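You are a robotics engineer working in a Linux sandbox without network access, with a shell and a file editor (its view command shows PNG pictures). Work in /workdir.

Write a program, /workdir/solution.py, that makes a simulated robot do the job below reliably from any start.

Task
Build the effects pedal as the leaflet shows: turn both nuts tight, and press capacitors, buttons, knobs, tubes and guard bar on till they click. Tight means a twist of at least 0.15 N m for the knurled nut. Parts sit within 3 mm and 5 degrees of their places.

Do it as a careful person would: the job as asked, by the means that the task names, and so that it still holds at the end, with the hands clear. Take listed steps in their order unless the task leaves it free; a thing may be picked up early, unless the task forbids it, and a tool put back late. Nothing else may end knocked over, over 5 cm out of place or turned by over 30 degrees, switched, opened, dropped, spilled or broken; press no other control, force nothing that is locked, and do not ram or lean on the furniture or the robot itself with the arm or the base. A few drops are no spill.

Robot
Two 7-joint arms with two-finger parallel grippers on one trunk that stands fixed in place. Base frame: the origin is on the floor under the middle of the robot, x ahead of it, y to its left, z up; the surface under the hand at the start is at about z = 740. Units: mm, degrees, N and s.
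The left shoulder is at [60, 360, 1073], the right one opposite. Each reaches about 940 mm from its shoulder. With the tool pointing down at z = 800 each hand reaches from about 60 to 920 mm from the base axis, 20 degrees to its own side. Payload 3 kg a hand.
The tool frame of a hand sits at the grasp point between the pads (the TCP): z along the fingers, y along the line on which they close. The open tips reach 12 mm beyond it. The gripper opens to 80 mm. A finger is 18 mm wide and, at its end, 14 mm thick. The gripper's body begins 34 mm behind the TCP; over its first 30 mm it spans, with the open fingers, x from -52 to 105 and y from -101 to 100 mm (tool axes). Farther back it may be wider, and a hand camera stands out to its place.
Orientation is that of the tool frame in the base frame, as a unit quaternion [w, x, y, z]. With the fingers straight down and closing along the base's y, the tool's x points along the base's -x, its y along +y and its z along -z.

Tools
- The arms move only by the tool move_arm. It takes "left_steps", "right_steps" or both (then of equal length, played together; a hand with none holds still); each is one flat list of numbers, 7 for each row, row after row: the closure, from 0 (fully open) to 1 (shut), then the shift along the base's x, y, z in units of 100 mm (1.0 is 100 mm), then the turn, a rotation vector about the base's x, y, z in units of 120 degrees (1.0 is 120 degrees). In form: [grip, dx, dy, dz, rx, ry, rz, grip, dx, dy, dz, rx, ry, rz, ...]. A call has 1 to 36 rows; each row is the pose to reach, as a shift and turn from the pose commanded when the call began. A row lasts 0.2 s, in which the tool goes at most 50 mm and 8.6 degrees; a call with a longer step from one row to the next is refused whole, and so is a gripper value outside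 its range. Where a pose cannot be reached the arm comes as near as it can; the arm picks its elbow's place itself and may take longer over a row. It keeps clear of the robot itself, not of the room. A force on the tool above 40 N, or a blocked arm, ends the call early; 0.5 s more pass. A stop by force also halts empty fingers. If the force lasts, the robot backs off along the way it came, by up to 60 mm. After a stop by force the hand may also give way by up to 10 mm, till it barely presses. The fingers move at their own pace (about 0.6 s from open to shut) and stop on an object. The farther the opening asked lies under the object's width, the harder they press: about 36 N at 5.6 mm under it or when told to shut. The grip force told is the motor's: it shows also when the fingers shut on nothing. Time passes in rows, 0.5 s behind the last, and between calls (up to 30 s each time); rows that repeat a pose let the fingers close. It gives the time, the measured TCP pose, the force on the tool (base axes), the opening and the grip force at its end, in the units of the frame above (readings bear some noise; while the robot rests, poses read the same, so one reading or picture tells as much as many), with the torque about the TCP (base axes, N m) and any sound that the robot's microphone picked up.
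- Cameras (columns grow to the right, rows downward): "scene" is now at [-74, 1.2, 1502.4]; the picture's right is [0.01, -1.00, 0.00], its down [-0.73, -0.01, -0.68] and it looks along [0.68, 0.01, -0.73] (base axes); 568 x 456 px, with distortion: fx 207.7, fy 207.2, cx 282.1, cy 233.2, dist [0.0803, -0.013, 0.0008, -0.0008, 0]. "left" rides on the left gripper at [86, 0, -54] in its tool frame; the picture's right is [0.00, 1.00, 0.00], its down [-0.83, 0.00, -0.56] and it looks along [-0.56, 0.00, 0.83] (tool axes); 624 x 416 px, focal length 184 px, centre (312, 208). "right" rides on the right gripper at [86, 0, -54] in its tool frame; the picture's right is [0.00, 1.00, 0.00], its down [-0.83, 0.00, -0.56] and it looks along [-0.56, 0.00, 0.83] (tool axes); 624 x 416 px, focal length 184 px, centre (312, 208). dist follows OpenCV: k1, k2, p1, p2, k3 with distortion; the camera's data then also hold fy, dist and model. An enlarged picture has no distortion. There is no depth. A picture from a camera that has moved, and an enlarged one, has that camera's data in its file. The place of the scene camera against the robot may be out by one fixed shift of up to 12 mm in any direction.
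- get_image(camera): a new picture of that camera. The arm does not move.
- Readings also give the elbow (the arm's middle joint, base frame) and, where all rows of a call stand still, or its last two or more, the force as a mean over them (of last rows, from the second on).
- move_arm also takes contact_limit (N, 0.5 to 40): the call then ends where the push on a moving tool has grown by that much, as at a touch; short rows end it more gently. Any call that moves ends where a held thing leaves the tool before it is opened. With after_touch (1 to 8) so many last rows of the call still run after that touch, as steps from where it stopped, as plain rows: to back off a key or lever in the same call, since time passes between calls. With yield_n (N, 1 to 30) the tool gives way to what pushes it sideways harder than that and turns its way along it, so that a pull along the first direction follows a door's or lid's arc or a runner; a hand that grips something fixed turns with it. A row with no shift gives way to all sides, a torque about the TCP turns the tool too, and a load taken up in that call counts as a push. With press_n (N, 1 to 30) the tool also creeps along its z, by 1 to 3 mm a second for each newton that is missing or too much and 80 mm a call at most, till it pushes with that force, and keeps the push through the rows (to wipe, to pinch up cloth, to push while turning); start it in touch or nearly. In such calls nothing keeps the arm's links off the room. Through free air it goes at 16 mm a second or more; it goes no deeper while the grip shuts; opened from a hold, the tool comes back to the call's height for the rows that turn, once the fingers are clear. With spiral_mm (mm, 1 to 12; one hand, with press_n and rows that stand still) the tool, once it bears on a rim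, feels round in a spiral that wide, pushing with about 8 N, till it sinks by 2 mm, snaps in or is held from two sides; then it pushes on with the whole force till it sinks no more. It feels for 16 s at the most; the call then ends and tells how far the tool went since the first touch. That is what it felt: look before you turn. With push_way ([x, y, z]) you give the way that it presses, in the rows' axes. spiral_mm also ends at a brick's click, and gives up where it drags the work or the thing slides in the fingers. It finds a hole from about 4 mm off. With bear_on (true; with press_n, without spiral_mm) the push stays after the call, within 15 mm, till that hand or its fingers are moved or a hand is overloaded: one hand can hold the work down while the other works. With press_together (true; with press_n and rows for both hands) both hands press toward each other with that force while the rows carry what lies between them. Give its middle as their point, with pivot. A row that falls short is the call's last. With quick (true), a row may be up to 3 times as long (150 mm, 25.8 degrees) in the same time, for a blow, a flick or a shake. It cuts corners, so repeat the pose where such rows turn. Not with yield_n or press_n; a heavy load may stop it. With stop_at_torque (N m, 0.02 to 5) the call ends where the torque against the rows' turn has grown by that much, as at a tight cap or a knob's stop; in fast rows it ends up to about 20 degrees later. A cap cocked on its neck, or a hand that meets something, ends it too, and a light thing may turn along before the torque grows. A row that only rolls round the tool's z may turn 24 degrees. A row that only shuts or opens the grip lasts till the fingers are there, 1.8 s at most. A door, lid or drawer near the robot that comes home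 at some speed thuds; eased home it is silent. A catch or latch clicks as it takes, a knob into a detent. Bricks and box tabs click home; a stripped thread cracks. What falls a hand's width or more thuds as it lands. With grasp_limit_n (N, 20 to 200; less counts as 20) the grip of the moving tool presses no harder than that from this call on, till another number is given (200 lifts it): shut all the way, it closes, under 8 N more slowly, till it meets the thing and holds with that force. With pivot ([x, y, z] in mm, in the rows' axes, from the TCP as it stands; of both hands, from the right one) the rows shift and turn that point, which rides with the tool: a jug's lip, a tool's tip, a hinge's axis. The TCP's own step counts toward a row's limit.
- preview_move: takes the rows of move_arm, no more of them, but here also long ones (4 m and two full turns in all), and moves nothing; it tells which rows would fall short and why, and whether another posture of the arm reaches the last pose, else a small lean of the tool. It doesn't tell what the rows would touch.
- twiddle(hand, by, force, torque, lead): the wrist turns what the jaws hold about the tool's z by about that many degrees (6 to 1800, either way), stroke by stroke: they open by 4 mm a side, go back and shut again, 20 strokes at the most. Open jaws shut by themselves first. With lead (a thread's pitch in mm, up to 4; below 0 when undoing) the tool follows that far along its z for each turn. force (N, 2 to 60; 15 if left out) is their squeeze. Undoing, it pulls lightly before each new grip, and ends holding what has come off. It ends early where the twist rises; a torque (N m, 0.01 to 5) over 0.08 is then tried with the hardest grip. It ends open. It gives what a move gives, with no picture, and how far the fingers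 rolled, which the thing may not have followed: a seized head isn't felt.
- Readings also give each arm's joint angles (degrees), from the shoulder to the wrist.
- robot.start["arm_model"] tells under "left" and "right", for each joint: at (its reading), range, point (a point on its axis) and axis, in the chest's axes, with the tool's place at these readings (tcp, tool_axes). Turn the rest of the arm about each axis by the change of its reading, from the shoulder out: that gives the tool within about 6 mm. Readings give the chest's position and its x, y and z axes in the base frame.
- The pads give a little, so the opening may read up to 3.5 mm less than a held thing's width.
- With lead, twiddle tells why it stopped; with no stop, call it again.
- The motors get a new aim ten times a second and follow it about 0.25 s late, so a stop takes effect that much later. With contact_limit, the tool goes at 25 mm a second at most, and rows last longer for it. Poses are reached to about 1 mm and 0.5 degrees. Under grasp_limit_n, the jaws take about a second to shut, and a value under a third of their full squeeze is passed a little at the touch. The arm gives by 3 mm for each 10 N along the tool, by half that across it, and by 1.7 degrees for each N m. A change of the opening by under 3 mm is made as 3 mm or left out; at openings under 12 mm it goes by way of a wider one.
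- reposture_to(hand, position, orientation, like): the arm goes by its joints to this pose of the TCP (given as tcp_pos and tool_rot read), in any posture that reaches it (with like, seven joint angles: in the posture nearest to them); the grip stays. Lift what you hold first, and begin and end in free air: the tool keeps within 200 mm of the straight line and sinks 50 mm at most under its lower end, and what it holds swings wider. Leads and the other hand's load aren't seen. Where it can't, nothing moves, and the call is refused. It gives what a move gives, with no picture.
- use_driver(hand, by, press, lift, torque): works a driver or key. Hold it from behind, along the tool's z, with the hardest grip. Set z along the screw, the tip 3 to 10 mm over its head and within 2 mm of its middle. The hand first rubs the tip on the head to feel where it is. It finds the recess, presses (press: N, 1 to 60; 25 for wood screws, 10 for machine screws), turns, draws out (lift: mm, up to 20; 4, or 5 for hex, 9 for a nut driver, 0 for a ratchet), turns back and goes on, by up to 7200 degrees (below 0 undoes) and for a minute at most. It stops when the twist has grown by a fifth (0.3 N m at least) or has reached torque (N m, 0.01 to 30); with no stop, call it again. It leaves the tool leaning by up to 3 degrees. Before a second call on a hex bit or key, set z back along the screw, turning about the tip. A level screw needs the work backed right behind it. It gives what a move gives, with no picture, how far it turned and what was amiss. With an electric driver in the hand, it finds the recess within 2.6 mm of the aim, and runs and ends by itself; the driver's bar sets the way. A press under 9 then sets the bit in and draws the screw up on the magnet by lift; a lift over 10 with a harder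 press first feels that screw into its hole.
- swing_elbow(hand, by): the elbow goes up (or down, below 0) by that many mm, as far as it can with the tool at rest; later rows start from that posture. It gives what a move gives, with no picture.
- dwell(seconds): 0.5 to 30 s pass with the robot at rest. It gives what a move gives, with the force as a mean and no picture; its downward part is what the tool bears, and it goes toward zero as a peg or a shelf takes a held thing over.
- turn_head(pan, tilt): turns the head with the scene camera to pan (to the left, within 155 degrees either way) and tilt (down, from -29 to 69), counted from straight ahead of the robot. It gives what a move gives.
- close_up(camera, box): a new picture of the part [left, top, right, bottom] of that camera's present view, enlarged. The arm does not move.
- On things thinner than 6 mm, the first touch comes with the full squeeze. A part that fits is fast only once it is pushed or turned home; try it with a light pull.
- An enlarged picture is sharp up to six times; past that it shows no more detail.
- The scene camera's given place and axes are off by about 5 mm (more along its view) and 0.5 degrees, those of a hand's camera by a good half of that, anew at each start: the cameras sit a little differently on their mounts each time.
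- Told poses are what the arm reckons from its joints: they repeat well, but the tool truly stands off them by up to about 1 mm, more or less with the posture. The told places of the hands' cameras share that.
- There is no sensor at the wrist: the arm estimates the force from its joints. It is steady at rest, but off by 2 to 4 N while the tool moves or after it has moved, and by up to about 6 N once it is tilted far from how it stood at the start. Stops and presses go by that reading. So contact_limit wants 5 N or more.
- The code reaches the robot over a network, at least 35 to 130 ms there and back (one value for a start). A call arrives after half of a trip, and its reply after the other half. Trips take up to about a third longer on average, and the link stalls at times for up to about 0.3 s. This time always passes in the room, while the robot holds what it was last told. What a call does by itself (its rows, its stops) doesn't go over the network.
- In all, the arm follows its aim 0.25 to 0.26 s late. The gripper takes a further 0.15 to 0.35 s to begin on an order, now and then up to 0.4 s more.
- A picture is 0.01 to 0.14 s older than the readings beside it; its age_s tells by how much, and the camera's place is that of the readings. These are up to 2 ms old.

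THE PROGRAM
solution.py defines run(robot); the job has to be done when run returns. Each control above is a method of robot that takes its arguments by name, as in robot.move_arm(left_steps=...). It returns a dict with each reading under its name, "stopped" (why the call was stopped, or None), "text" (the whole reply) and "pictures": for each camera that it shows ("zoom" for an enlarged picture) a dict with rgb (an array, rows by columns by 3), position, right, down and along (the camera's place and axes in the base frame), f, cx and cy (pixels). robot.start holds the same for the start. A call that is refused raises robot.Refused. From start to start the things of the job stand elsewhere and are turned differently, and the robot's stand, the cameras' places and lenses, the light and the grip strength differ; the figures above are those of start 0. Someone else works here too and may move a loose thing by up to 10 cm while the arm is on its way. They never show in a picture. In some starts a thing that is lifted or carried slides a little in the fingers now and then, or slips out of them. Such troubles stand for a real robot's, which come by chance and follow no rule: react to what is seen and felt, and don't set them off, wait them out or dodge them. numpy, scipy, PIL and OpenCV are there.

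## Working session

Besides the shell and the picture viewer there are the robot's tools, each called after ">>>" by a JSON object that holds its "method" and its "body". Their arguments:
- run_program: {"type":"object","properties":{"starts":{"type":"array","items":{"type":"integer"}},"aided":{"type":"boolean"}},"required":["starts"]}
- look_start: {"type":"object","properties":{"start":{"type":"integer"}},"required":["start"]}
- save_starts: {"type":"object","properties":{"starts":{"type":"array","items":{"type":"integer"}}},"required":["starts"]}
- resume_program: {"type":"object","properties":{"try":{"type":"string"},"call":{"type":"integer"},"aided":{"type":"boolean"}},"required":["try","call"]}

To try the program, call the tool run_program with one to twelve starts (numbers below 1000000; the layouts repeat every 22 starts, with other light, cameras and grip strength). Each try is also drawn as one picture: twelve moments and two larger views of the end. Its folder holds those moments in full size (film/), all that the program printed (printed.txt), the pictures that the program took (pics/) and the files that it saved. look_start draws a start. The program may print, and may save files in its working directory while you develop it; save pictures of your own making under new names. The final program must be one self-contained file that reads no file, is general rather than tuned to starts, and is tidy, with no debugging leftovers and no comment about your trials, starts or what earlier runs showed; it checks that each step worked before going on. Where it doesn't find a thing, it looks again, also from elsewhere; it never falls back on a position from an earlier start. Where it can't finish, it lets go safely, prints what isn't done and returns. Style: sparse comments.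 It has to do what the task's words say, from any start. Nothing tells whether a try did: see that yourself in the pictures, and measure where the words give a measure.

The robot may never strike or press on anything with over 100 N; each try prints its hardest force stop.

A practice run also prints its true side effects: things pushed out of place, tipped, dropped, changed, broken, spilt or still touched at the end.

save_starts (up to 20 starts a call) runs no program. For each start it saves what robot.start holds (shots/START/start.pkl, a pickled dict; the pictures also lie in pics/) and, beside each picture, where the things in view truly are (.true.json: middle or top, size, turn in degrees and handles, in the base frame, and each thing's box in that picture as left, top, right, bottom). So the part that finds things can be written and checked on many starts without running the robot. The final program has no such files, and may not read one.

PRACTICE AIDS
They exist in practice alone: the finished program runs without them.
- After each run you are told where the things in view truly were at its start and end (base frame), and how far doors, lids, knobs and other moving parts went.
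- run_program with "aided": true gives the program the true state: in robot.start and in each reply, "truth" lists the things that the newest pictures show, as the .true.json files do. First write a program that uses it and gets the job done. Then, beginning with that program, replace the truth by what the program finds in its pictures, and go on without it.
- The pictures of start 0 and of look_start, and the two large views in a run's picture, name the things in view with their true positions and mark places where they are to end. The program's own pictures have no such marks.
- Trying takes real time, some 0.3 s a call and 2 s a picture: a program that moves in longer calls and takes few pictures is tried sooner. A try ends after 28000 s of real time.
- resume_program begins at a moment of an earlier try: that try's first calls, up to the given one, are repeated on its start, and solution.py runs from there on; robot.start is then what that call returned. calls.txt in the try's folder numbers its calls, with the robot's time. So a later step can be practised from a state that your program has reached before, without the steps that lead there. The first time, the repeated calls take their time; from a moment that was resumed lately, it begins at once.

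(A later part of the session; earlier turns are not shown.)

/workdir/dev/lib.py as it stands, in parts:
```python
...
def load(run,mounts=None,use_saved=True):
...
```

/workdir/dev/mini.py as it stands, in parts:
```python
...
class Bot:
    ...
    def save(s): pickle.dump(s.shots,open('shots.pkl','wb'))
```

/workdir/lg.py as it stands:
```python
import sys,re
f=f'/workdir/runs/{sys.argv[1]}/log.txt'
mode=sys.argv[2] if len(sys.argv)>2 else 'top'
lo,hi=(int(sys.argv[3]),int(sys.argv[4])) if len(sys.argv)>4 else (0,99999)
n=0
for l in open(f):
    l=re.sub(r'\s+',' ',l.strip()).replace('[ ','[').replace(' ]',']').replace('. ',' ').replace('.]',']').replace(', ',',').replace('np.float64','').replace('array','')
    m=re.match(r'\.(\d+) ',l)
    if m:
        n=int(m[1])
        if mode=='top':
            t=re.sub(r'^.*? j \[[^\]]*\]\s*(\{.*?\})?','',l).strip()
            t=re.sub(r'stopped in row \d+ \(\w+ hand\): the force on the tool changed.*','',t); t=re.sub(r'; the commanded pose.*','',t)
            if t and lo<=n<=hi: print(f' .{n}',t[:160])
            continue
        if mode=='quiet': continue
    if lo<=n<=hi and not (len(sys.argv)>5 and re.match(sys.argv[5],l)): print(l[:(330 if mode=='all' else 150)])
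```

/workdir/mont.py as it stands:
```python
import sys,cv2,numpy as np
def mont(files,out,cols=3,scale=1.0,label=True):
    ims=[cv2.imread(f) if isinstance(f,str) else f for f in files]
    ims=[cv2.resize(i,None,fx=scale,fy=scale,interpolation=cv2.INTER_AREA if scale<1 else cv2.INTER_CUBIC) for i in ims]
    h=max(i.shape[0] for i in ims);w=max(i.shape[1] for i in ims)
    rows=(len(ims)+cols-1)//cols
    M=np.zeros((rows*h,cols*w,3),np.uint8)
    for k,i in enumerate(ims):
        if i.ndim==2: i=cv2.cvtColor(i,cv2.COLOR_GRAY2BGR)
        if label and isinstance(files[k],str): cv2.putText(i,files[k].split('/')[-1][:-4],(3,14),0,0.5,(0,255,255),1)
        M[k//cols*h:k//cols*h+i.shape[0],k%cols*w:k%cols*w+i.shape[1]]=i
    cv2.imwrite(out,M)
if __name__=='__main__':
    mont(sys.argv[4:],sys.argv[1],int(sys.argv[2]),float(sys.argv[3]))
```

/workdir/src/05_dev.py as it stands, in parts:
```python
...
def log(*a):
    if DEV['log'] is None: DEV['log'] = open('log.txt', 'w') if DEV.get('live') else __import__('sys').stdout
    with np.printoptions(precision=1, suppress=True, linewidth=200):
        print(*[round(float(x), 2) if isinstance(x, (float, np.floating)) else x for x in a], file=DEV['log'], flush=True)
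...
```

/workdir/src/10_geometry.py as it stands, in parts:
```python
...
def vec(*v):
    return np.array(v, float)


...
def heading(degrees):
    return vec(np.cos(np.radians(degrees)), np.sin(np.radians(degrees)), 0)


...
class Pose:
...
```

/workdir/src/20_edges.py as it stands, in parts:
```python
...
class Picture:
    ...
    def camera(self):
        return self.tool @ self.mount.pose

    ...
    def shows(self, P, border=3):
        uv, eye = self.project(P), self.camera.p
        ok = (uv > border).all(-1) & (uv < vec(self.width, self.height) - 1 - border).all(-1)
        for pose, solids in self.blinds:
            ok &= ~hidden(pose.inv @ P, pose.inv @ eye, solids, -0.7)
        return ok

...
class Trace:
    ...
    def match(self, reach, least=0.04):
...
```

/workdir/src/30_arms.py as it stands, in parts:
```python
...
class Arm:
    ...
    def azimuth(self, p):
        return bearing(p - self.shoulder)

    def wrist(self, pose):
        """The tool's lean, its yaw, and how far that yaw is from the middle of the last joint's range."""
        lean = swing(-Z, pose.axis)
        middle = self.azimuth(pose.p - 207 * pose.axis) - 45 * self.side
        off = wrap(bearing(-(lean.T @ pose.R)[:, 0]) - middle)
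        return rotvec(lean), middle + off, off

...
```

```bash
cd /workdir/dev; cat mshow.py; cat lib.py | head -70; python mshow.py 0.5 018/3:66,67,77,87 018/8:102,103,118,119
```

```text
from lib import *
sc=float(sys.argv[1]); ims=[]
for a in sys.argv[2:]:
    run,ids=a.split(':'); L=load('/workdir/runs/'+run.replace('/','_start'),use_saved=True)
    for i in map(int,ids.split(',')):
        im=cv2.resize(bgr(L[i]),None,fx=sc,fy=sc,interpolation=cv2.INTER_AREA); cv2.putText(im,f'{run}:{i}',(3,14),0,0.45,(0,255,255),1); ims.append(im)
mont(ims,'/tmp/a.png',min(len(ims),int(1300/624/sc)))
import sys,glob,pickle,os,importlib,types
sys.path.insert(0,'/workdir'); sys.path.insert(0,'/workdir/dev')
from mont import mont
for _f in sorted(glob.glob('/workdir/src/*.py')): exec(compile(open(_f).read(),_f,'exec'))
np.set_printoptions(precision=2,suppress=True,linewidth=170)
def bgr(pic,g=0.7): return np.ascontiguousarray((255*(pic.rgb[...,::-1]/255.)**g).astype(np.uint8))
def overlay(pic,model,pose,im=None,col=None,up=1):
    im=bgr(pic) if im is None else im
    t=Trace(pic,model,pose)
    if len(t.P)==0: return im
    t.match(2); m=t.misses(pose)
    for uv,w,e in zip(t.uv,t.weight,m):
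        cv2.circle(im,(int(round(uv[0]*4)),int(round(uv[1]*4))),4,col or ((0,255,0) if w>0.5 and abs(e)<1.5 else (255,0,255)),-1,cv2.LINE_AA,2)
    return im
def crop(im,uv,w,h,z=1):
    M=np.array([[z,0,w/2-z*uv[0]],[0,z,h/2-z*uv[1]]],float); return cv2.warpAffine(im,M,(w,h),flags=cv2.INTER_LINEAR)
def orthop(pic,O,ex,ey,ru,rv,res=0.2,grid=10):
    u=np.arange(ru[0],ru[1],res); v=np.arange(rv[1],rv[0],-res)
    P=np.array(O,float)+u[None,:,None]*np.array(ex,float)+v[:,None,None]*np.array(ey,float)
    im=cv2.remap(bgr(pic),pic.project(P).astype(np.float32),None,cv2.INTER_CUBIC)
    o=im.copy()
    for g in range(int(np.ceil(ru[0]/grid))*grid,int(ru[1])+1,grid):
        x=int(round((g-ru[0])/res)); cv2.line(o,(x,0),(x,im.shape[0]),(0,255,0),1); cv2.putText(im,str(g),(x+2,10),0,0.35,(0,255,255))
    for g in range(int(np.ceil(rv[0]/grid))*grid,int(rv[1])+1,grid):
        y=int(round((rv[1]-g)/res)); cv2.line(o,(0,y),(im.shape[1],y),(0,255,0),1); cv2.putText(im,str(g),(1,y-2),0,0.35,(0,255,255))
    return cv2.addWeighted(im,0.75,o,0.25,0)
def fitdims(dims,items,mounts,reaches=(4,2.5,1.5,1,0.6,0.5),fixed=()):
    """items: list of (pose,[pics]); fits dims, poses, mounts"""
    keys=[k for k in dims if k not in fixed]; dims=dict(dims); poses=[i[1] for i in items]
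    nm=len(mounts); d0=dict(dims); base=[m.error for m in mounts]
    x=np.zeros(len(keys)+6*len(items)+6*nm)
    def un(x):
        d=dict(d0); d.update({k:d0[k]+v for k,v in zip(keys,x)}); o=len(keys)
        return d,[p.nudged(x[o+6*i:o+6*i+6]) for i,p in enumerate(poses)],[b.nudged(x[o+6*len(items)+6*i:][:6]) for i,b in enumerate(base)]
    for reach in reaches:
        d,ps,ms=un(x)
        for m,e in zip(mounts,ms): m.error=e
        tr=[]
        for i,(make,_,pics,_) in enumerate(items):
            for p in pics:
                mod=make(d); t=Trace(p,mod,ps[i])
                if len(t.P)<4: continue
                t.match(max(2,round(reach*p.scale(ps[i].p))))
                eye=ps[i].inv@p.camera.p; E=np.concatenate(mod.edges(eye))[:,0]
                from scipy.spatial import cKDTree
                idx=cKDTree(E).query(t.P)[1]; D=[]
                for k in keys:
                    for h in (1e-3,-1e-3):
                        dd=dict(d); dd[k]+=h; E2=np.concatenate(make(dd).edges(eye))[:,0]
                        if E2.shape==E.shape: D.append((E2-E)[idx]/h); break
                    else: D.append(0*t.P)
                tr.append((i,t,t.P.copy(),np.array(D).reshape(len(keys),len(t.P),3)))
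        x0=x.copy()
        def mis(x):
            _,ps,ms=un(x); out=[]
            for i,t,P,D in tr:
                t.P=P+np.tensordot((x-x0)[:len(keys)],D,1)
                e=ms[mounts.index(t.picture.mount)] if t.picture.mount in mounts else t.picture.mount.error
                out.append(t.misses(ps[i],t.picture.told@e))
            return np.concatenate(out)
        w=np.concatenate([t.weight for _,t,_,_ in tr])
        x=solve(mis,w,[max(1,reaches[0]/2)]*len(keys)+[v for i in items for v in i[3]]+[3,3,3,.3,.3,.3]*nm,x,max(1,reach*1.2))
        r=mis(x); print('reach',reach,'q',np.mean(w/(1+(r/1.5)**4)).round(2),end='; ')
    d,ps,ms=un(x)
    for m,e in zip(mounts,ms): m.error=e
    print(); print({k:round(float(v),2) for k,v in d.items()})
    for p,i in zip(ps,items):
        if i[3][0]>.01: print('pose',p.p,rotvec(p.R))
    for m in mounts: print('mount',m.error.p,rotvec(m.error.R))
    return d,ps
```

View /tmp/a.png

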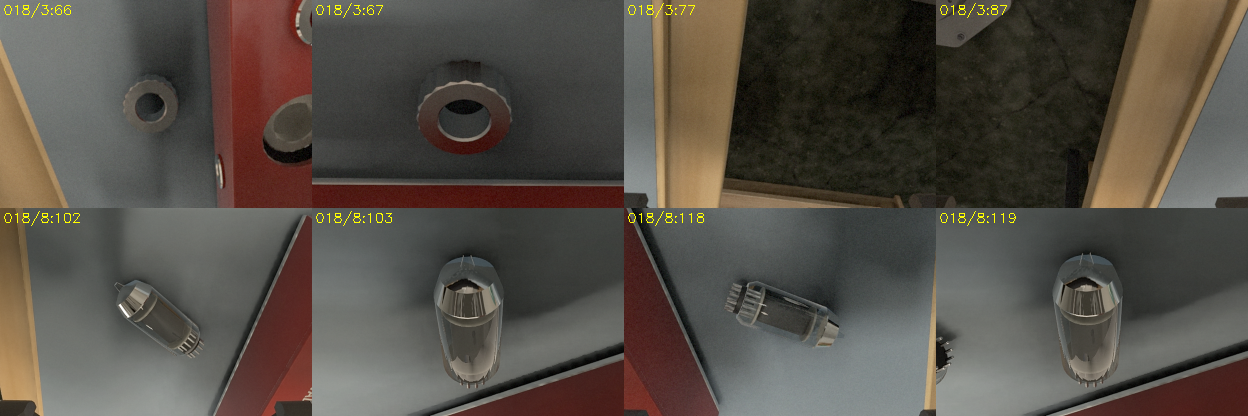

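```bash
cd /workdir; python lg.py 018_start2 quiet 0 9999 'member|pedal|load|nut stroke|stock' | grep -B5 -A34 -m1 "slipped" | cut -c1-150; grep "^stock" runs/018_start2/log.txt | grep -o "nut [0-9.]* \[[^]]*\]" | head -14 | tr '\n' ';'; echo;  grep "^stock" runs/018_start3/log.txt | grep -o "nut [0-9.]* \[[^]]*\]" | head -24 | tr '\n' ';'
```

```text
see nut [54] 0.65 [575.4 -300.8 754.9] [2.1 -1.9 0.2 -0.4 -0.4 0] tilt 0.09 TRUE d [-0.4 -0.2 -0.9] tilt 0 yaw 31.0
marks 1
PLAN nut [575.4 -300.8 754.9] ('right',1.8,34) t 319.8
see nut [55] 0.84 [575.7 -300.7 755] [0.3 0.1 0.2 -0.1 0.2 0] tilt 0.3 TRUE d [-0.7 -0.3 -1] tilt 0 yaw 31.0
pick nut right short 0.46 [0 0 -0.5 -0.1 -0.1 -0]
TROUBLE the nut slipped out of the right hand
see nut [65] 0.67 [576.8 -300.4 754.8] [2.4 -1.9 0.1 -0.6 -0.9 0] tilt 0.14 TRUE d [0.2 0.4 -0.8] tilt 0 yaw 24.0
marks 1
PLAN nut [576.8 -300.4 754.8] ('right',1.8,34) t 355.0
see nut [66] 0.84 [577.1 -300.2 754.8] [0.3 0.3 0 0 0.5 -0] tilt 0.62 TRUE d [-0.1 0.2 -0.8] tilt 0 yaw 24.0
pick nut right short -0.54 [-0.6 0.3 0.5 -0.1 0.2 -0.1]
lower nut [-0.7 0.8 6.6] False
nut above [-1.2 -0.7 1.3] 33.9
nut above [-1 -1 1.8] 34.7
nut above [-1.5 -0.3 1.8] 35.9
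DONE nut TRUE d [-0.4 0.6 -1.1] tilt 0 yaw 90.0 t 691.6
see nut [72] 0.27 [379.5 37.1 752.8] [10.5 -0.2 0 -0.5 -2 44.2] tilt 89.31 TRUE d [188.5 -150.1 49.2] tilt 0 yaw 90.0
TROUBLE the nut is not where it was seen
see nut [82] 0.55 [404.9 -176.9 752.7] [4.8 -6.9 6.9 -89.3 -3.9 0.1] tilt 89.56 TRUE d [164.1 -69.1 1.3] tilt 0 yaw -115.0
marks 1
PLAN nut [404.9 -176.9 752.7] None t 717.4
CARRY nut ('right',2.8,(20.0),15) to [489.8 34.9 761.8]
see nut [83] 0.85 [405.1 -172.1 752.6] [0.2 4.8 -0.1 -73.6 -2.9 -38.5] tilt 28.5 TRUE d [163.9 -73.9 1.4] tilt 0 yaw -115.0
TROUBLE the nut has moved
see nut [84] 0.66 [403.3 -171.5 752.6] [-1.8 0.6 0 -8 0.9 -4] tilt 153.54 TRUE d [164.7 58.5 49.4] tilt 0 yaw 90.0
see nut [84,85] 0.4 [400.3 -177.8 753] [-3 -6.3 0.3 75.8 -16.6 37.9] tilt 88.89 TRUE d [168.7 -68.2 1] tilt 0 yaw -115.0
marks 1
PLAN nut [400.3 -177.8 753] None t 731.3
CARRY nut ('right',2.4,(20.0),1) to [489.8 34.9 761.8]
see nut [86] 0.55 [402.7 -174 752.9] [2.4 3.7 -0.1 0.4 1.4 -76.8] tilt 89.7 TRUE d [166.3 -72 1.1] tilt 0 yaw -115.0
TROUBLE the nut has moved
see nut [87] 0.57 [404.4 -178.7 752.8] [1.7 -4.7 -0.1 -0.4 -0.3 76.9] tilt 89.71 TRUE d [164.6 -67.3 1.2] tilt 0 yaw -115.0
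marks 1
PLAN nut [404.4 -178.7 752.8] None t 739.0
CARRY nut ('right',3.3,(20.0),15) to [489.8 34.9 761.8]
see nut [88] 0.83 [405.3 -173.8 752.4] [0.9 5 -0.4 76.7 -16.1 39.8] tilt 26.99 TRUE d [163.7 -72.2 1.6] tilt 0 yaw -115.0
TROUBLE the nut has moved
see nut [89] 0.68 [404 -171.8 752.8] [-1.3 2 0.4 5.5 0.2 2.7] tilt 25.95 TRUE d [165 -74.2 1.2] tilt 0 yaw -115.0
see nut [89,90] 0.61 [403.9 -172.9 754.1] [-0.2 -1.1 1.3 -0.5 -0.3 -0.2] tilt 26.32 TRUE d [1.651e+02 -7.310e+01 -1.000e-01] tilt 0 yaw -115.0
marks 1
nut 0.95 [ 573. -299.  755.];nut 0.92 [ 366. -135.  753.];nut 0.96 [ 574. -299.  755.];nut 0.85 [369.  37. 753.];nut 0.56 [ 400. -170.  746.];nut 0.42 [379.  77. 753.];nut 0.91 [ 365. -136.  753.];nut 0.49 [625.  88. 762.];nut 0.68 [377.  48. 753.];nut 0.58 [378.  86. 753.];nut 0.91 [ 365. -163.  753.];nut 0.45 [375.  67. 753.];nut 0.65 [723.  36. 761.];nut 0.70 [368. 106. 753.];
nut 0.93 [471.  -4. 754.];nut 0.93 [693.  12. 755.];nut 0.85 [367. 108. 752.];nut 0.84 [367. 142. 753.];nut 0.51 [368. 130. 753.];nut 0.74 [ 370. -116.  752.];nut 0.81 [370. -80. 752.];nut 0.53 [372. -57. 752.];nut 0.87 [694.  11. 754.];nut 0.85 [694.  11. 754.];nut 0.42 [695.  12. 754.];nut 0.43 [364. 143. 745.];nut 0.87 [695.  11. 754.];nut 0.87 [694.  11. 754.];nut 0.43 [ 381. -102.  752.];nut 0.45 [376. -80. 746.];nut 0.40 [696.  10. 761.];nut 0.84 [370.  96. 752.];nut 0.76 [371. -95. 752.];nut 0.95 [367. 118. 752.];
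```

```bash
cd /workdir; grep -n -m3 "did not get" runs/018_start5/log.txt runs/018_start9/log.txt; python lg.py 018_start5 all 0 9999 | grep -B7 -A3 -m1 "did not get" | cut -c1-330; echo; python lg.py 018_start9 all 0 9999 | grep -B7 -A12 -m1 "did not get" | cut -c1-330
```

```text
runs/018_start5/log.txt:570:TROUBLE the right arm did not get to its place
runs/018_start5/log.txt:574:TROUBLE the right arm did not get to its place
runs/018_start5/log.txt:578:TROUBLE the right arm did not get to its place
runs/018_start9/log.txt:74:TROUBLE the left arm did not get to its place
runs/018_start9/log.txt:89:TROUBLE the left arm did not get to its place
runs/018_start9/log.txt:95:TROUBLE the left arm did not get to its place
.468 move r [713.1,-9.2,875.4] F [0.0,-0.5,-0.4] w 23.8 j [-14,82,82,71,-80,85,-208]
pedal [104] 0.57 0.89 [0.4 0.7 0.3 0.1 -0 0] z 0.15
member yellow knob 0.93 1.0 [0 0.3 -2.1 0.2 -0.3 -0]
DONE yellow knob TRUE d [-0.4 1.9 -1.4] tilt 0 yaw 15.0 t 1055.5
.470 move r [712.6,-8.9,875.7] F [-1.6,-0.6,-1.2] w 79.7 j [-14,87,88,71,-87,89,-208] right hand out of reach,approached as far as the arm can: row 2 (row 2: joint 7 at its end (1 is at the shoulder); short by 3.0 mm and 3.0 degrees)
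.471 move r [711.8,-11.0,875.4] F [0.9,0.3,-0.5] w 79.7 j [-15,89,91,72,-89,91,-208] right hand out of reach,approached as far as the arm can: row 1 (row 1: joint 7 at its end (1 is at the shoulder); short by 21.0 mm and 3.0 degrees)
.472 move r [712.1,-11.0,875.5] F [0.2,0.4,-0.2] w 79.7 j [-15,89,91,72,-89,91,-208] right hand out of reach,approached as far as the arm can: row 2 (row 2: joint 7 at its end (1 is at the shoulder); short by 3.0 mm and 4.0 degrees)
TROUBLE the right arm did not get to its place
.473 move r [712.1,-11.0,875.4] F [0.2,0.4,-0.2] w 79.7 j [-15,89,91,72,-89,91,-208] right hand out of reach,approached as far as the arm can: row 2 (row 2: joint 7 at its end (1 is at the shoulder); short by 3.0 mm and 4.0 degrees)
.474 move r [711.0,-12.0,875.4] F [-0.7,-0.7,0.6] w 79.7 j [-15,89,91,72,-89,91,-208] right hand out of reach,approached as far as the arm can: row 1 (row 1: joint 7 at its end (1 is at the shoulder); short by 21.0 mm and 3.0 degrees)
.475 move r [711.1,-12.0,875.4] F [-0.7,-0.6,0.6] w 79.7 j [-15,89,91,72,-89,91,-208] right hand out of reach,approached as far as the arm can: row 2 (row 2: joint 7 at its end (1 is at the shoulder); short by 3.0 mm and 4.0 degrees)

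.67 move l [420.0,23.5,870.0] F [1.1,0.9,-0.7] w 29.2 j [2,14,39,138,-17,32,-167]
.68 move l [420.3,-10.6,839.7] F [1.5,0.4,-0.2] w 29.2 j [-1,26,44,132,-33,33,-201]
pedal [25] 0.79 0.77 [0.7 0.7 -0.4 -0 0.1 0.1] z -0.48
load 26 transformer 0.96 0.73 [-0 0.1 -0.4 0.1 -0 -0] TRUE d [-0.2 -0.4 -0.9] tilt 0 yaw 90.0
.71 move l [421.9,-9.5,839.4] F [0.3,0.4,-0.9] w 29.2 j [-33,90,86,126,-91,87,-208] left hand out of reach,approached as far as the arm can: row 7 (row 7: joint 7 at its end (1 is at the shoulder); short by 1.0 mm and 8.0 degrees)
.72 move l [422.1,0.2,970.1] F [0.3,0.6,-0.5] w 29.2 j [-30,98,107,125,-86,109,-208] left hand out of reach,approached as far as the arm can: row 5 (row 5: joint 2,7 at its end (1 is at the shoulder); short by 12.0 mm and 2.0 degrees)
.73 move l [421.1,0.5,969.9] F [0.3,0.3,-0.2] w 29.2 j [-30,98,107,125,-86,109,-208] left hand out of reach,approached as far as the arm can: row 1 (row 1: joint 2,7 at its end (1 is at the shoulder); short by 2.0 mm and 3.0 degrees)
TROUBLE the left arm did not get to its place
.74 move l [535.1,144.9,821.0] F [0.8,0.4,-1.1] w 29.2 j [-53,82,81,125,-88,78,-198]
load 27 transformer 0.35 0.75 [-0.2 0.1 0.4 -0 0 0] TRUE d [-0.9 -2.1 -4.8] tilt 2 yaw 90.0
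SLID 0.98 0.73 [-0.3 0.1 4.3 -0.3 -1.5 0.1]
.76 move l [535.5,145.3,794.9] F [1.1,0.8,0.2] w 29.2 j [-52,80,77,125,-88,73,-198]
.77 move l [535.4,145.6,794.1] F [1.3,0.5,0.1] w 29.2 j [-52,80,76,125,-89,72,-197]
.78 move l [534.3,144.9,795.2] F [1.6,0.8,0.1] w 29.2 j [-52,81,77,125,-89,72,-198]
.79 move l [534.8,145.7,783.3] F [0.9,0.6,1.0] w 29.2 j [-52,81,75,125,-90,71,-197] {'contact_limit': 7} stopped in row 6 (left hand): the force on the tool changed by as much as was asked; the commanded pose now lies on the row's line,as far along as the tool got
.80 move l [534.8,145.6,783.4] F [0.9,0.5,0.8] w 38.1 j [-52,81,75,125,-90,71,-197]
.81 move l [534.8,145.8,825.0] F [0.2,0.7,0.0] w 38.1 j [-53,79,80,126,-86,74,-198]
.82 move l [534.8,145.9,826.3] F [1.5,1.0,-0.5] w 79.6 j [-54,82,81,126,-88,77,-208] left hand out of reach,approached as far as the arm can: row 3 (row 3: joint 7 at its end (1 is at the shoulder); short by 0.0 mm and 7.0 degrees)
.83 move l [534.8,145.9,826.3] F [1.6,0.9,-0.5] w 79.6 j [-54,82,81,126,-88,77,-208] left hand out of reach,approached as far as the arm can: row 1 (row 1: joint 7 at its end (1 is at the shoulder); short by 0.0 mm and 3.0 degrees)
.84 move l [534.8,145.9,826.3] F [1.5,1.0,-0.4] w 79.6 j [-54,82,81,126,-88,77,-208] left hand out of reach,approached as far as the arm can: row 1 (row 1: joint 7 at its end (1 is at the shoulder); short by 18.0 mm and 3.0 degrees)
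```

```bash
cd /workdir/dev; cat b2.py; cat > t1.py <<'E'
from lib import *
L=load('018/2')
for i,p in enumerate(L[:16]): print(i,p.camera.p.round(), p.shows(vec((569,-246,754))), end='; ')
E
python t1.py; python mshow.py 0.5 018/2:6,7,8,9,11,12,13,14; cd ..; python - <<'E'
import pickle
s=pickle.load(open('shots/0/start.pkl','rb'))
for h in ('left','right'): print(h, s['arm_model'][h]['range'], s['arm_model'][h]['at'])
E
python lg.py 018_start5 all 440 469 | grep "^\." | cut -c1-120;  python lg.py 018_start9 all 56 68 | grep "^\." | cut -c1-120
```

```text
from lib import *
import time
def true_bar(p):
    t=[t for t in p.truth if 'bar' in t['name']]; return t and (t[0]['centre'],t[0]['tilt'],t[0]['yaw'])
def full_bench(run,pic):
    b=bench_of(pic); d=pickle.load(open('/workdir/runs/'+run.replace('/','_start')+'/bench.pkl','rb'))
    b.mat=Pose(*d['mat']); b.half=d['half']; b.bare=np.unpackbits(d['bare'])[:b.bare.size].reshape(b.bare.shape)>0
    for n,p,R,s in d['things']:
        if n=='holder':
            so=Post(s['r'],s['z']) if 'r' in s else Box(*zip(s['lo'],s['hi']))
            b.things.append(Thing(Kind('holder',[so],None,None,[],0,30,[]),Pose(p,R)))
    return b
if __name__=='__main__':
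  L=load('012/1')
  for lo in (172,176,180,184,188,192,196):
    pics=[L[i] for i in range(lo,lo+4)]
    print(lo,[tuple(p.camera.p.round()) for p in pics][::3])
left [[-164.0, 164.0], [-99.0, 99.0], [-164.0, 164.0], [6.0, 174.0], [-164.0, 164.0], [-33.0, 179.0], [-209.0, 119.0]] [17.76, 7.06, 3.42, 121.64, -0.55, 51.36, 21.53]
right [[-164.0, 164.0], [-99.0, 99.0], [-164.0, 164.0], [6.0, 174.0], [-164.0, 164.0], [-33.0, 179.0], [-209.0, 119.0]] [4.16, -18.86, 4.73, 137.88, 1.77, 60.89, 7.78]
.440 move r [713.9,32.7,813.5] F [-0.1,-0.6,0.3] w 23.0 j [17,60,20,65,-21,57,-63]
.441 move r [714.2,32.4,870.5] F [-1.1,-1.8,-0.8] w 23.0 j [17,55,21,66,-19,62,-63]
.443 move r [757.9,-261.4,819.3] F [0.0,-0.1,0.1] w 79.9 j [6,45,1,88,-1,45,8]
.445 move r [756.2,-261.7,869.8] F [0.3,-0.2,0.3] w 29.3 j [-15,44,29,88,-25,53,-132]
.446 move r [755.2,-261.0,806.5] F [-0.1,-1.0,-0.3] w 29.3 j [-16,52,30,87,-31,48,-154]
.448 move r [755.2,-262.6,807.2] F [1.3,-0.5,-1.2] w 29.3 j [-16,51,30,87,-31,48,-154]
.449 move r [755.9,-262.5,783.3] F [0.1,-1.0,0.4] w 29.3 j [-15,54,29,86,-32,47,-154]
.450 move r [754.8,-261.6,782.9] F [0.5,-0.4,-0.5] w 29.3 j [-16,54,29,87,-32,46,-154]
.451 move r [754.8,-262.4,782.7] F [0.4,-0.6,-1.5] w 29.3 j [-16,54,29,87,-32,47,-154]
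.452 move r [755.7,-261.8,764.7] F [0.3,-0.9,0.0] w 29.3 j [-15,56,28,85,-33,46,-154] {'contact_limit': 7}
.453 move r [755.7,-261.8,764.6] F [0.1,-0.5,0.1] w 17.8 j [-15,56,28,85,-33,46,-154]
.454 move r [755.8,-261.7,774.0] F [1.8,0.7,-1.4] w 17.8 j [-15,55,28,86,-33,46,-154]
.455 move r [754.6,-262.4,807.4] F [0.5,-0.2,0.3] w 17.8 j [-17,52,30,87,-31,49,-155]
.456 move r [711.5,-11.5,867.0] F [0.6,-0.8,-0.4] w 17.8 j [-1,57,44,74,-40,63,-205]
.459 move r [712.5,-11.0,837.4] F [0.9,0.1,0.2] w 17.8 j [0,60,42,74,-41,61,-206]
.462 move r [712.6,-10.6,836.9] F [0.4,-0.8,-0.4] w 17.8 j [-14,87,82,71,-84,84,-208] right hand out of reach,approached
.463 move r [712.6,-10.5,836.8] F [0.2,-1.3,-0.6] w 17.8 j [-14,87,82,71,-84,84,-208] {'contact_limit': 7} right hand ou
.464 move r [712.3,-10.2,820.4] F [-0.7,-1.7,0.7] w 17.8 j [-14,88,81,71,-85,82,-208] {'press_n': 10,'push_way': [0,0,-1
.466 move r [712.2,-9.6,813.5] F [-1.0,-1.6,1.5] w 17.8 j [-14,90,83,70,-87,83,-208] {'press_n': 12,'push_way': [0,0,-1]
.467 move r [712.1,-9.5,813.5] F [-0.1,-0.3,-0.3] w 23.8 j [-14,90,83,71,-87,83,-208]
.468 move r [713.1,-9.2,875.4] F [0.0,-0.5,-0.4] w 23.8 j [-14,82,82,71,-80,85,-208]
.56 move l [420.6,144.2,834.3] F [0.7,0.8,0.7] w 79.9 j [7,8,22,152,-9,20,-42]
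.58 move l [421.4,135.6,820.6] F [0.6,1.7,0.6] w 40.1 j [11,11,18,151,-12,18,-26]
.60 move l [421.4,135.7,820.6] F [0.7,1.2,0.3] w 40.1 j [11,11,18,151,-12,18,-26]
.61 move l [421.5,136.8,789.5] F [0.7,1.1,0.7] w 40.1 j [13,17,14,150,-18,13,-23]
.62 move l [421.8,136.0,789.6] F [0.3,1.7,0.9] w 40.1 j [14,17,13,149,-18,13,-22]
.63 move l [421.7,136.3,778.6] F [0.2,0.8,1.4] w 40.1 j [15,19,11,149,-20,12,-21] {'contact_limit': 7}
.64 move l [421.5,136.1,778.6] F [0.1,0.1,1.2] w 29.2 j [16,19,11,149,-21,11,-20]
.65 move l [421.8,136.3,788.4] F [0.5,-0.1,-1.1] w 29.2 j [15,17,12,149,-19,13,-21]
.66 move l [420.7,136.0,820.2] F [0.2,-1.1,-0.5] w 29.2 j [11,11,18,151,-12,18,-26]
.67 move l [420.0,23.5,870.0] F [1.1,0.9,-0.7] w 29.2 j [2,14,39,138,-17,32,-167]
.68 move l [420.3,-10.6,839.7] F [1.5,0.4,-0.2] w 29.2 j [-1,26,44,132,-33,33,-201]Traceback (most recent call last):
  File "/workdir/dev/t1.py", line 3, in <module>
    for i,p in enumerate(L[:16]): print(i,p.camera.p.round(), p.shows(vec((569,-246,754))), end='; ')
                         ~^^^^^
  File "/workdir/dev/lib.py", line 81, in __getitem__
    e=idx[i]; d=json.load(open(files[i][:-4]+'.json')); d['rgb']=cv2.imread(files[i])[...,::-1]; tool=Pose(*e['tool'])
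                               ~~~~~~~~~~~~~^~~~~~~~
TypeError: can only concatenate list (not "str") to list
```

View /tmp/a.png

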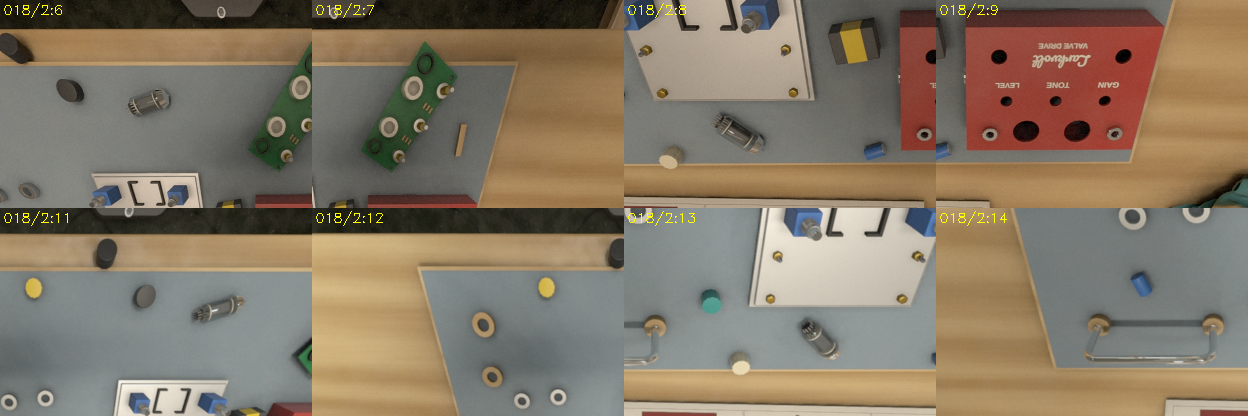

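```bash
cd /workdir/dev; sed -n 70,100p lib.py; cat > j7.py <<'E'
from lib import *
import re
rows=[]
for d in sorted(glob.glob('/workdir/runs/01[28]_start*')):
    idx=pickle.load(open(d+'/index.pkl','rb'))
    last={}; J={}
    for l in open(d+'/log.txt'):
        m=re.match(r'\s+\.(\d+) \w+ (\w) .* j \[([^\]]*)\]',l)
        if m and m[3]: J[int(m[1])]=(m[2],[int(v) for v in m[3].split(',')])
    for e in idx:
        n=e['n']-1
        if n in J and J[n][0]==e['hand'][0]:
            side=1 if e['hand']=='left' else -1
            a=Arm.__new__(Arm); a.side=side; a.shoulder=vec(60,360*side,1073)
            pose=Pose(*e['tool']); lean,yaw,off=a.wrist(pose); az=a.azimuth(pose.p-207*pose.axis)
            w=pose.p-207*pose.axis-a.shoulder
            rows.append([side,off*side,az*side,np.hypot(*w[:2]),w[2],lean@heading(az)*side,lean@heading(az+90),*J[n][1]])
R=np.array(rows); np.save('/tmp/j7.npy',R)
res=R[:,13]+45-R[:,1]; res2=R[:,13]+45+R[:,1]
print(len(R),np.std(res),np.std(res2))
res=res if np.std(res)<np.std(res2) else res2
print('pct',np.percentile(res,[0,1,5,25,50,75,95,99,100]).round())
ok=abs(R[:,9])<70
A=np.c_[np.ones(len(R)),R[:,1:7]]
c=np.linalg.lstsq(A[ok],res[ok],rcond=None)[0]; print(c.round(3), np.percentile((res-A@c)[ok],[0,1,5,50,95,99,100]).round())
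for lo in range(-60,30,10):
    m=ok&(R[:,2]>=lo)&(R[:,2]<lo+10)
    if m.sum()>3: print('az',lo,m.sum(),np.percentile(res[m],[0,5,50,95,100]).round(),'j3',np.percentile(R[m,9],[5,50,95]))
print('twisted',(~ok).sum())
E
python j7.py
```

```text
    return d,ps
import json
class FakeArm:
    def __init__(s,n): s.name=n
KINDS={k.name:k for k in (BASE,BOARD,COVER,STAND,BAR,LEAFLET,TRANSFORMER,NUT,TUBE,CAPACITOR,BUTTON,CREAM_KNOB,YELLOW_KNOB,TEAL_KNOB)}
def load(run,mounts=None,use_saved=True):
    if not run.startswith('/'): run='/workdir/runs/'+run.replace('/','_start')
    idx=pickle.load(open(run+'/index.pkl','rb')); files=sorted(glob.glob(run+'/pics/*_zoom.png'),key=lambda f:int(os.path.basename(f).split('_')[0]))
    class L:
        def __len__(s): return min(len(idx),len(files))
        def __getitem__(s,i):
            e=idx[i]; d=json.load(open(files[i][:-4]+'.json')); d['rgb']=cv2.imread(files[i])[...,::-1]; tool=Pose(*e['tool'])
            if 'cam' in e: m=Mount(Pose(*e['cam'])); m.cast=e['cast']
            else: m=Mount(tool.inv@Pose(d['position'],Rotation.from_matrix(np.array([d['right'],d['down'],d['along']]).T).as_matrix())@Pose(*e['mount']))
            p=Picture(d,m,tool,[(Pose(*a),hand_solids(w)) for a,w in e['arms']]); p.tag=e['tag']; p.hand=e['hand']; p.truth=e['truth']; p.id=i; p.e=e
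            k=0 if e['hand']=='left' else 1; p.width_mm=e['arms'][k][1]
            p.load=e.get('loads',[0,0])[k]; p.load=p.load and (KINDS[p.load[0]],Pose(*p.load[1:]))
            return p
        def tagged(s,t,hand=None): return [s[i] for i in range(len(s)) if idx[i]['tag'].startswith(t) and hand in(None,idx[i]['hand'])]
    l=L(); l.idx=idx; return l
def bench_of(pic):
    e=pic.e; base=[t for t in e['things'] if t[0]=='base'][0]; b=Bench(vec(*base[1][:2],e['level'])); b.mat=Pose(b.middle+vec(-20,0,0)); b.half=vec(169,348.5); b.bare=b.inside(b.cells)>4
    for n,p,R,f in e['things']: t=Thing(KINDS[n],Pose(p,R)); t.pose=t.pose.shifted(40*Z*(n=='guard bar' and R[2,2]>.9 and not f and p[2]<e['level']+10)); t.fixed=f; b.things.append(t)
    return b
DATA=[0,1,2,3,8,9,10,13,17,18]
def true_things(s):
    import truth; return truth.things(s%22)
def true_base(s): return np.array([t['centre'] for t in true_things(s) if 'base' in t['name']][0])-[0,0,34]
2681 20.902158802066516 112.13905643103492
pct [-341.  -49.  -27.   -2.    4.   12.   25.   34.  122.]
[ 3.12 -0.11 -0.06  0.   -0.    0.86  0.18] [-327.  -28.  -19.    1.   18.   28.  108.]
az -60 28 [-12.   2.  20.  38.  42.] j3 [15.   29.   59.55]
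az -50 155 [-336.  -11.    9.   36.   50.] j3 [-17.   17.   56.6]
az -40 841 [-51. -17.   7.  25. 122.] j3 [-26.  17.  50.]
az -30 892 [-341.  -29.    2.   23.   38.] j3 [-24.    13.    50.45]
az -20 427 [-48. -10.   2.  18.  65.] j3 [-17.7  13.   50. ]
az -10 261 [-48. -41.   1.  15.  32.] j3 [-24.   6.  55.]
az 0 29 [-6. -6.  1. 16. 33.] j3 [-21.    3.   45.2]
twisted 40
```

```bash
cd /workdir/dev; cat > j7b.py <<'E'
import numpy as np
R=np.load('/tmp/j7.npy'); off=R[:,1]; rad=R[:,3]; dz=R[:,4]; ls=R[:,5]; lr=R[:,6]; J=R[:,7:]
res=(J[:,6]+45-off+180)%360-180
ok=abs(J[:,2])<70
# j6 model
A=np.c_[np.ones(len(R)),rad,dz,lr]; c=np.linalg.lstsq(A[ok],J[ok,5],rcond=None)[0]; print('j6',c.round(3),np.percentile((J[:,5]-A@c)[ok],[1,5,50,95,99]).round())
j6=np.radians(A@c)
for name,term in (('const',ls),('tan',ls/np.tan(np.maximum(j6,0.4))),('atan',np.degrees(np.arctan2(np.sin(np.radians(ls))*np.cos(j6),np.sin(j6))))):
    B=np.c_[np.ones(len(R)),off,term]; k=np.linalg.lstsq(B[ok],res[ok],rcond=None)[0]; print(name,k.round(3),np.percentile((res-B@k)[ok],[0,1,5,50,95,99,100]).round())
pred=off+0.85*ls
print('pred bins: n, twisted share, j7 pct')
for lo in range(-190,190,15):
    m=(pred>=lo)&(pred<lo+15)
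    if m.sum(): print(lo,m.sum(),(~ok[m]).sum(),np.percentile(J[m,6]+45,[0,50,100]).round(),'j3',np.percentile(J[m,2],[0,50,100]).round())
print(np.c_[off,ls,lr,rad,J][~ok][::3].round())
E
python j7b.py
```

```text
j6 [-17.492   0.1     0.117   0.851] [-8. -5. -1. 10. 18.]
const [ 5.707 -0.094  0.916] [-42. -31. -19.   0.  17.  28. 102.]
tan [ 5.659 -0.095  0.451] [-42. -31. -18.   0.  17.  28. 100.]
atan [ 5.065 -0.091  0.579] [-106.  -31.  -20.    1.   17.   27.   50.]
pred bins: n, twisted share, j7 pct
-190 4 0 [-160. -156. -153.] j3 [38. 43. 45.]
-175 3 0 [-163. -163. -163.] j3 [36. 36. 37.]
-160 13 0 [-138. -123. -112.] j3 [28. 52. 68.]
-145 5 0 [-146. -121. -119.] j3 [-11.  39.  43.]
-130 40 3 [-130. -102.  -75.] j3 [-78.  34. 111.]
-115 97 2 [-115.  -92.  -65.] j3 [-16.  28.  76.]
-100 70 3 [-106.  -74.  -22.] j3 [-39.  30.  72.]
-85 144 8 [-87. -66.  -9.] j3 [-29.  30.  73.]
-70 85 0 [-85. -51.  -8.] j3 [-23.  24.  69.]
-55 212 1 [-70. -45.   5.] j3 [-49.  21. 140.]
-40 106 1 [-53. -21.  10.] j3 [-35.  21. 145.]
-25 158 0 [-23.  -4.  97.] j3 [-21.  20.  56.]
-10 535 5 [-25.   4.  35.] j3 [-115.   15.  144.]
5 279 1 [-18.  15.  52.] j3 [-45.  10. 143.]
20 125 2 [-2. 29. 60.] j3 [-35.   5. 134.]
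35 96 3 [-1. 41. 73.] j3 [-51.   0.  98.]
50 340 4 [20. 59. 85.] j3 [-63.   8. 124.]
65 241 4 [43. 70. 97.] j3 [-57.  12. 105.]
80 48 0 [ 60.  82. 129.] j3 [-59.  -2.  34.]
95 10 0 [ 76.  97. 107.] j3 [-45. -10.   5.]
110 7 0 [110. 110. 123.] j3 [-15.   0.   0.]
125 8 0 [113. 118. 136.] j3 [-32. -22.   3.]
140 7 0 [132. 140. 147.] j3 [-29. -14. -10.]
155 31 3 [-163.  157.  160.] j3 [-22. -14.  82.]
170 17 0 [-161.  160.  164.] j3 [-26. -22.  44.]
[[  70.    0.   -0.  586.  -87.  -21.  105.  110.   23.   65.    9.]
 [ -36.  -45.   -7.  535.  -58.   66.   70.  127.  -35.   26.  -62.]
 [-115.   -3.   10.  630.  -25.   59.   74.  104.  -53.   75. -127.]
 [ -37.  -45.   -7.  538.  -58.   68.   70.  126.  -38.   27.  -61.]
 [-111.   -6.   14.  347.   72.  -45.  -78.  161.  -46.   58. -120.]
 [   5.   -0.   -0.  484.  -67.  -20.  109.  138.   33.   38.  -63.]
 [  45.    0.    0.  325.  -23.   -9.   72.  167.   31.   17.  -22.]
 [-112.   -6.   14.  353. -115.   34.  111.  162.  -32.   52. -131.]
 [   3.    0.   -0.  504.  -82.  -22.  144.  135.   26.   29.  -60.]
 [ -35.  -45.   -7.  537.  -57.   69.   70.  126.  -40.   27.  -59.]
 [  71.   -0.    0.  533.  -49.   -7.   73.  122.    7.   60.   19.]
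 [   1.   -0.    0.  554.  -82.  -34.  140.  123.   38.   35.  -70.]
 [ 168.   -0.    0.  742.  -14.   82.   82.   71.  -80.   85. -208.]
 [ 159.   -0.    0.  523.  -53.   82.   81.  125.  -88.   78. -198.]]
```

```bash
cd /workdir; python lg.py 018_start4 quiet 0 9999 'stock' | grep -B22 -A26 -m1 "RETRY" | cut -c1-150
```

```text
pressed 10 [-0.2 -0.7 0.8] False
pressed 20 [-0.1 -0.6 -0.5] True
pedal [38] 0.81 0.76 [-0.2 -0.1 -0.1 0 -0 -0] z 0.05
member capacitor 0.95 1.0 [-0 0.2 0.3 -0 0.1 -0]
DONE capacitor TRUE d [-0 0.4 -0.9] tilt 0 yaw -111.0 t 192.9
see capacitor [39] 0.97 [422.2 -325.6 756.2] [2.1 0.2 -3.2 55.6 -61.2 10.1] tilt 90.26 TRUE d [-0.2 -0.4 -0.2] tilt 89 yaw -51.0
marks -1.0
PLAN capacitor [422.2 -325.6 756.2] ('right',2.3,(24.0)) t 200.5
see capacitor [40] 1.09 [422.7 -325.3 756.3] [0.5 0.2 0 -0.3 0.3 -0.2] tilt 90.73 TRUE d [-0.7 -0.7 -0.3] tilt 89 yaw -51.0
pick capacitor right short -0.21 [0.2 -0.1 0.2 -0.1 0.1 -0.2]
load 41 capacitor 0.06 0.57 [-0.2 0 -0.4 0 -0 -0] TRUE d [-4 -0.1 -0.4] tilt 45 yaw -75.0
handover 42 0.97 0.71 [-4 -0.1 0.1 -0.5 0.1 -0.1] TRUE d [0 -1.1 -0.1] tilt 45 yaw -75.0
pedal [43] 0.76 0.93 [-0.2 0.4 -0.3 0 0 0.2] z -0.24
load 44 capacitor 0.68 0.48 [-0.7 0 0 0 -0 0] TRUE d [0.2 0.2 -0.5] tilt 1 yaw -49.0
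load 45 capacitor 0.8 0.48 [0 0 0 0 0 0] TRUE d [-1.1 1 -0.1] tilt 1 yaw -49.0
pedal [43,46] 0.73 1.7 [0.2 -0.1 0.2 0 -0 -0] z -0.01
member circuit board 0.74 1.88 [0 -0.2 0 0 -0 0.1]
lower capacitor [-0.2 -0.2 4.7] False
pressed 10 [1.3 -2.3 3.1] False
SPIRAL [-3.1 -4.8 0.6] False
pressed 20 [-2.2 -5.2 -0.8] False
pressed 30 [-1.5 -6.2 -6.1] False
RETRY
tight route -3.11 -0.75
pedal [48] 0.77 0.92 [-1.2 5.2 -0.2 0 -0 -1.8] z -0.17
load 49 capacitor 0.14 0.48 [-0 -0.2 0.2 0 -0 0] TRUE d [-2.4 3.3 6.9] tilt 9 yaw -49.0
load 50 capacitor 0.13 0.5 [0.1 0.1 0.1 -0 0 -0] TRUE d [-1.6 3.4 6.3] tilt 9 yaw -51.0
SLID 0.65 0.47 [-5.8 0 2 0 19.1 -0.1]
pedal [48,51] 0.79 1.68 [0.1 0 0 0 0 -0] z -0.16
member circuit board 0.78 1.88 [-0.1 0.1 -0 -0 -0 -0.2]
lower capacitor [0.6 0 7.3] False
pressed 10 [1 -1 4.1] False
SPIRAL [-2 -12.1 -0.6] False
pressed 20 [-1.8 -12.3 -0.9] False
pressed 30 [-1.5 -12.4 -1] False
pedal [53] 0.22 0.83 [0.4 -0.2 0.1 -0 0 -0.2] z -0.09
pedal [53] 0.75 0.67 [0.9 15.1 -0.1 -0 -0 -0.1] z -0.26
member capacitor 0.17 1.0 [-0 0 -2 0 -0 -0]
pedal [53,54] 0.74 1.64 [0.1 0 0 -0.1 0.1 -0.2] z -0.23
member capacitor 0.09 2.0 [-0.1 0.1 -2.6 -0.1 -0 0]
pedal [53,54,55] 0.73 2.54 [-0.3 0.1 0.2 -0 -0 -0] z -0.02
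member capacitor 0.08 2.39 [0.1 0 -2.4 -0 -0 0]
NOT DONE capacitor TRUE d [-5.6 -2.2 4.2] tilt 0 yaw -55.0 t 310.0
TROUBLE the capacitor does not sit in its place
see capacitor [56] 0.79 [635.5 -119.1 780] [-5 -6.3 0.2 0.1 -0.2 -0] tilt 0.11 TRUE d [-0.5 4.1 4] tilt 0 yaw -55.0
marks 1.0
PLAN capacitor [635.5 -119.1 780] None t 314.2
CARRY capacitor ('right',4.3,24,0) to None
see nut [57] 0.83 [730.6 -69.5 754.3] [0.3 0.3 -0 -0 -2.4 0] tilt 0.21 TRUE d [0.4 -0.5 -0.3] tilt 0 yaw -23.0Exception ignored on flushing sys.stdout:
BrokenPipeError: [Errno 32] Broken pipe
```

```bash
cd /workdir; python lg.py 018_start4 all 0 9999 'stock|pedal|member' | grep -A14 -m1 "^load 45" | cut -c1-300; cd dev; python mshow.py 0.66 018/4:41,44,45,46,47,56
```

```text
load 45 capacitor 0.8 0.48 [0 0 0 0 0 0] TRUE d [-1.1 1 -0.1] tilt 1 yaw -49.0
.153 move l [645.8,-112.6,799.9] F [-0.2,2.0,-1.8] w 12.7 j [60,63,-33,68,35,58,-37]
.154 move l [645.6,-113.0,797.6] F [0.3,1.8,-2.6] w 12.7 j [60,63,-33,68,35,58,-37] {'contact_limit': 7} stopped in row 3 (left hand): the force on the tool changed by as much as was asked; the commanded pose now lies on the row's line,as far along as the tool got
lower capacitor [-0.2 -0.2 4.7] False
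.155 move l [647.1,-115.1,796.0] F [2.1,0.1,9.0] w 12.7 j [60,63,-32,67,35,57,-36] {'press_n': 10,'push_way': [0,0,-1]}
pressed 10 [1.3 -2.3 3.1] False
.157 move l [642.7,-117.6,793.5] F [0.5,-0.4,0.7] w 12.7 j [60,62,-31,69,34,55,-35] {'press_n': 12,'push_way': [0,0,-1],'spiral_mm': 3} the left tool went since the first touch: [-4.4,-2.3,-2.7] stopped in row 4 (left hand): it sank and bears again,or is held from two sides; the commanded pose is no
SPIRAL [-3.1 -4.8 0.6] False
.158 move l [643.6,-118.0,792.1] F [-6.6,6.5,19.7] w 12.7 j [59,63,-31,69,33,55,-35] {'press_n': 20,'push_way': [0,0,-1]}
pressed 20 [-2.2 -5.2 -0.8] False
.159 move l [644.3,-119.0,786.8] F [-5.2,5.0,22.7] w 13.1 j [59,63,-30,68,33,55,-35] {'press_n': 30,'push_way': [0,0,-1]}
pressed 30 [-1.5 -6.2 -6.1] False
RETRY
.160 move l [643.5,-117.9,788.0] F [2.8,-0.1,-1.1] w 12.9 j [59,63,-30,69,33,55,-35]
tight route -3.11 -0.75
```

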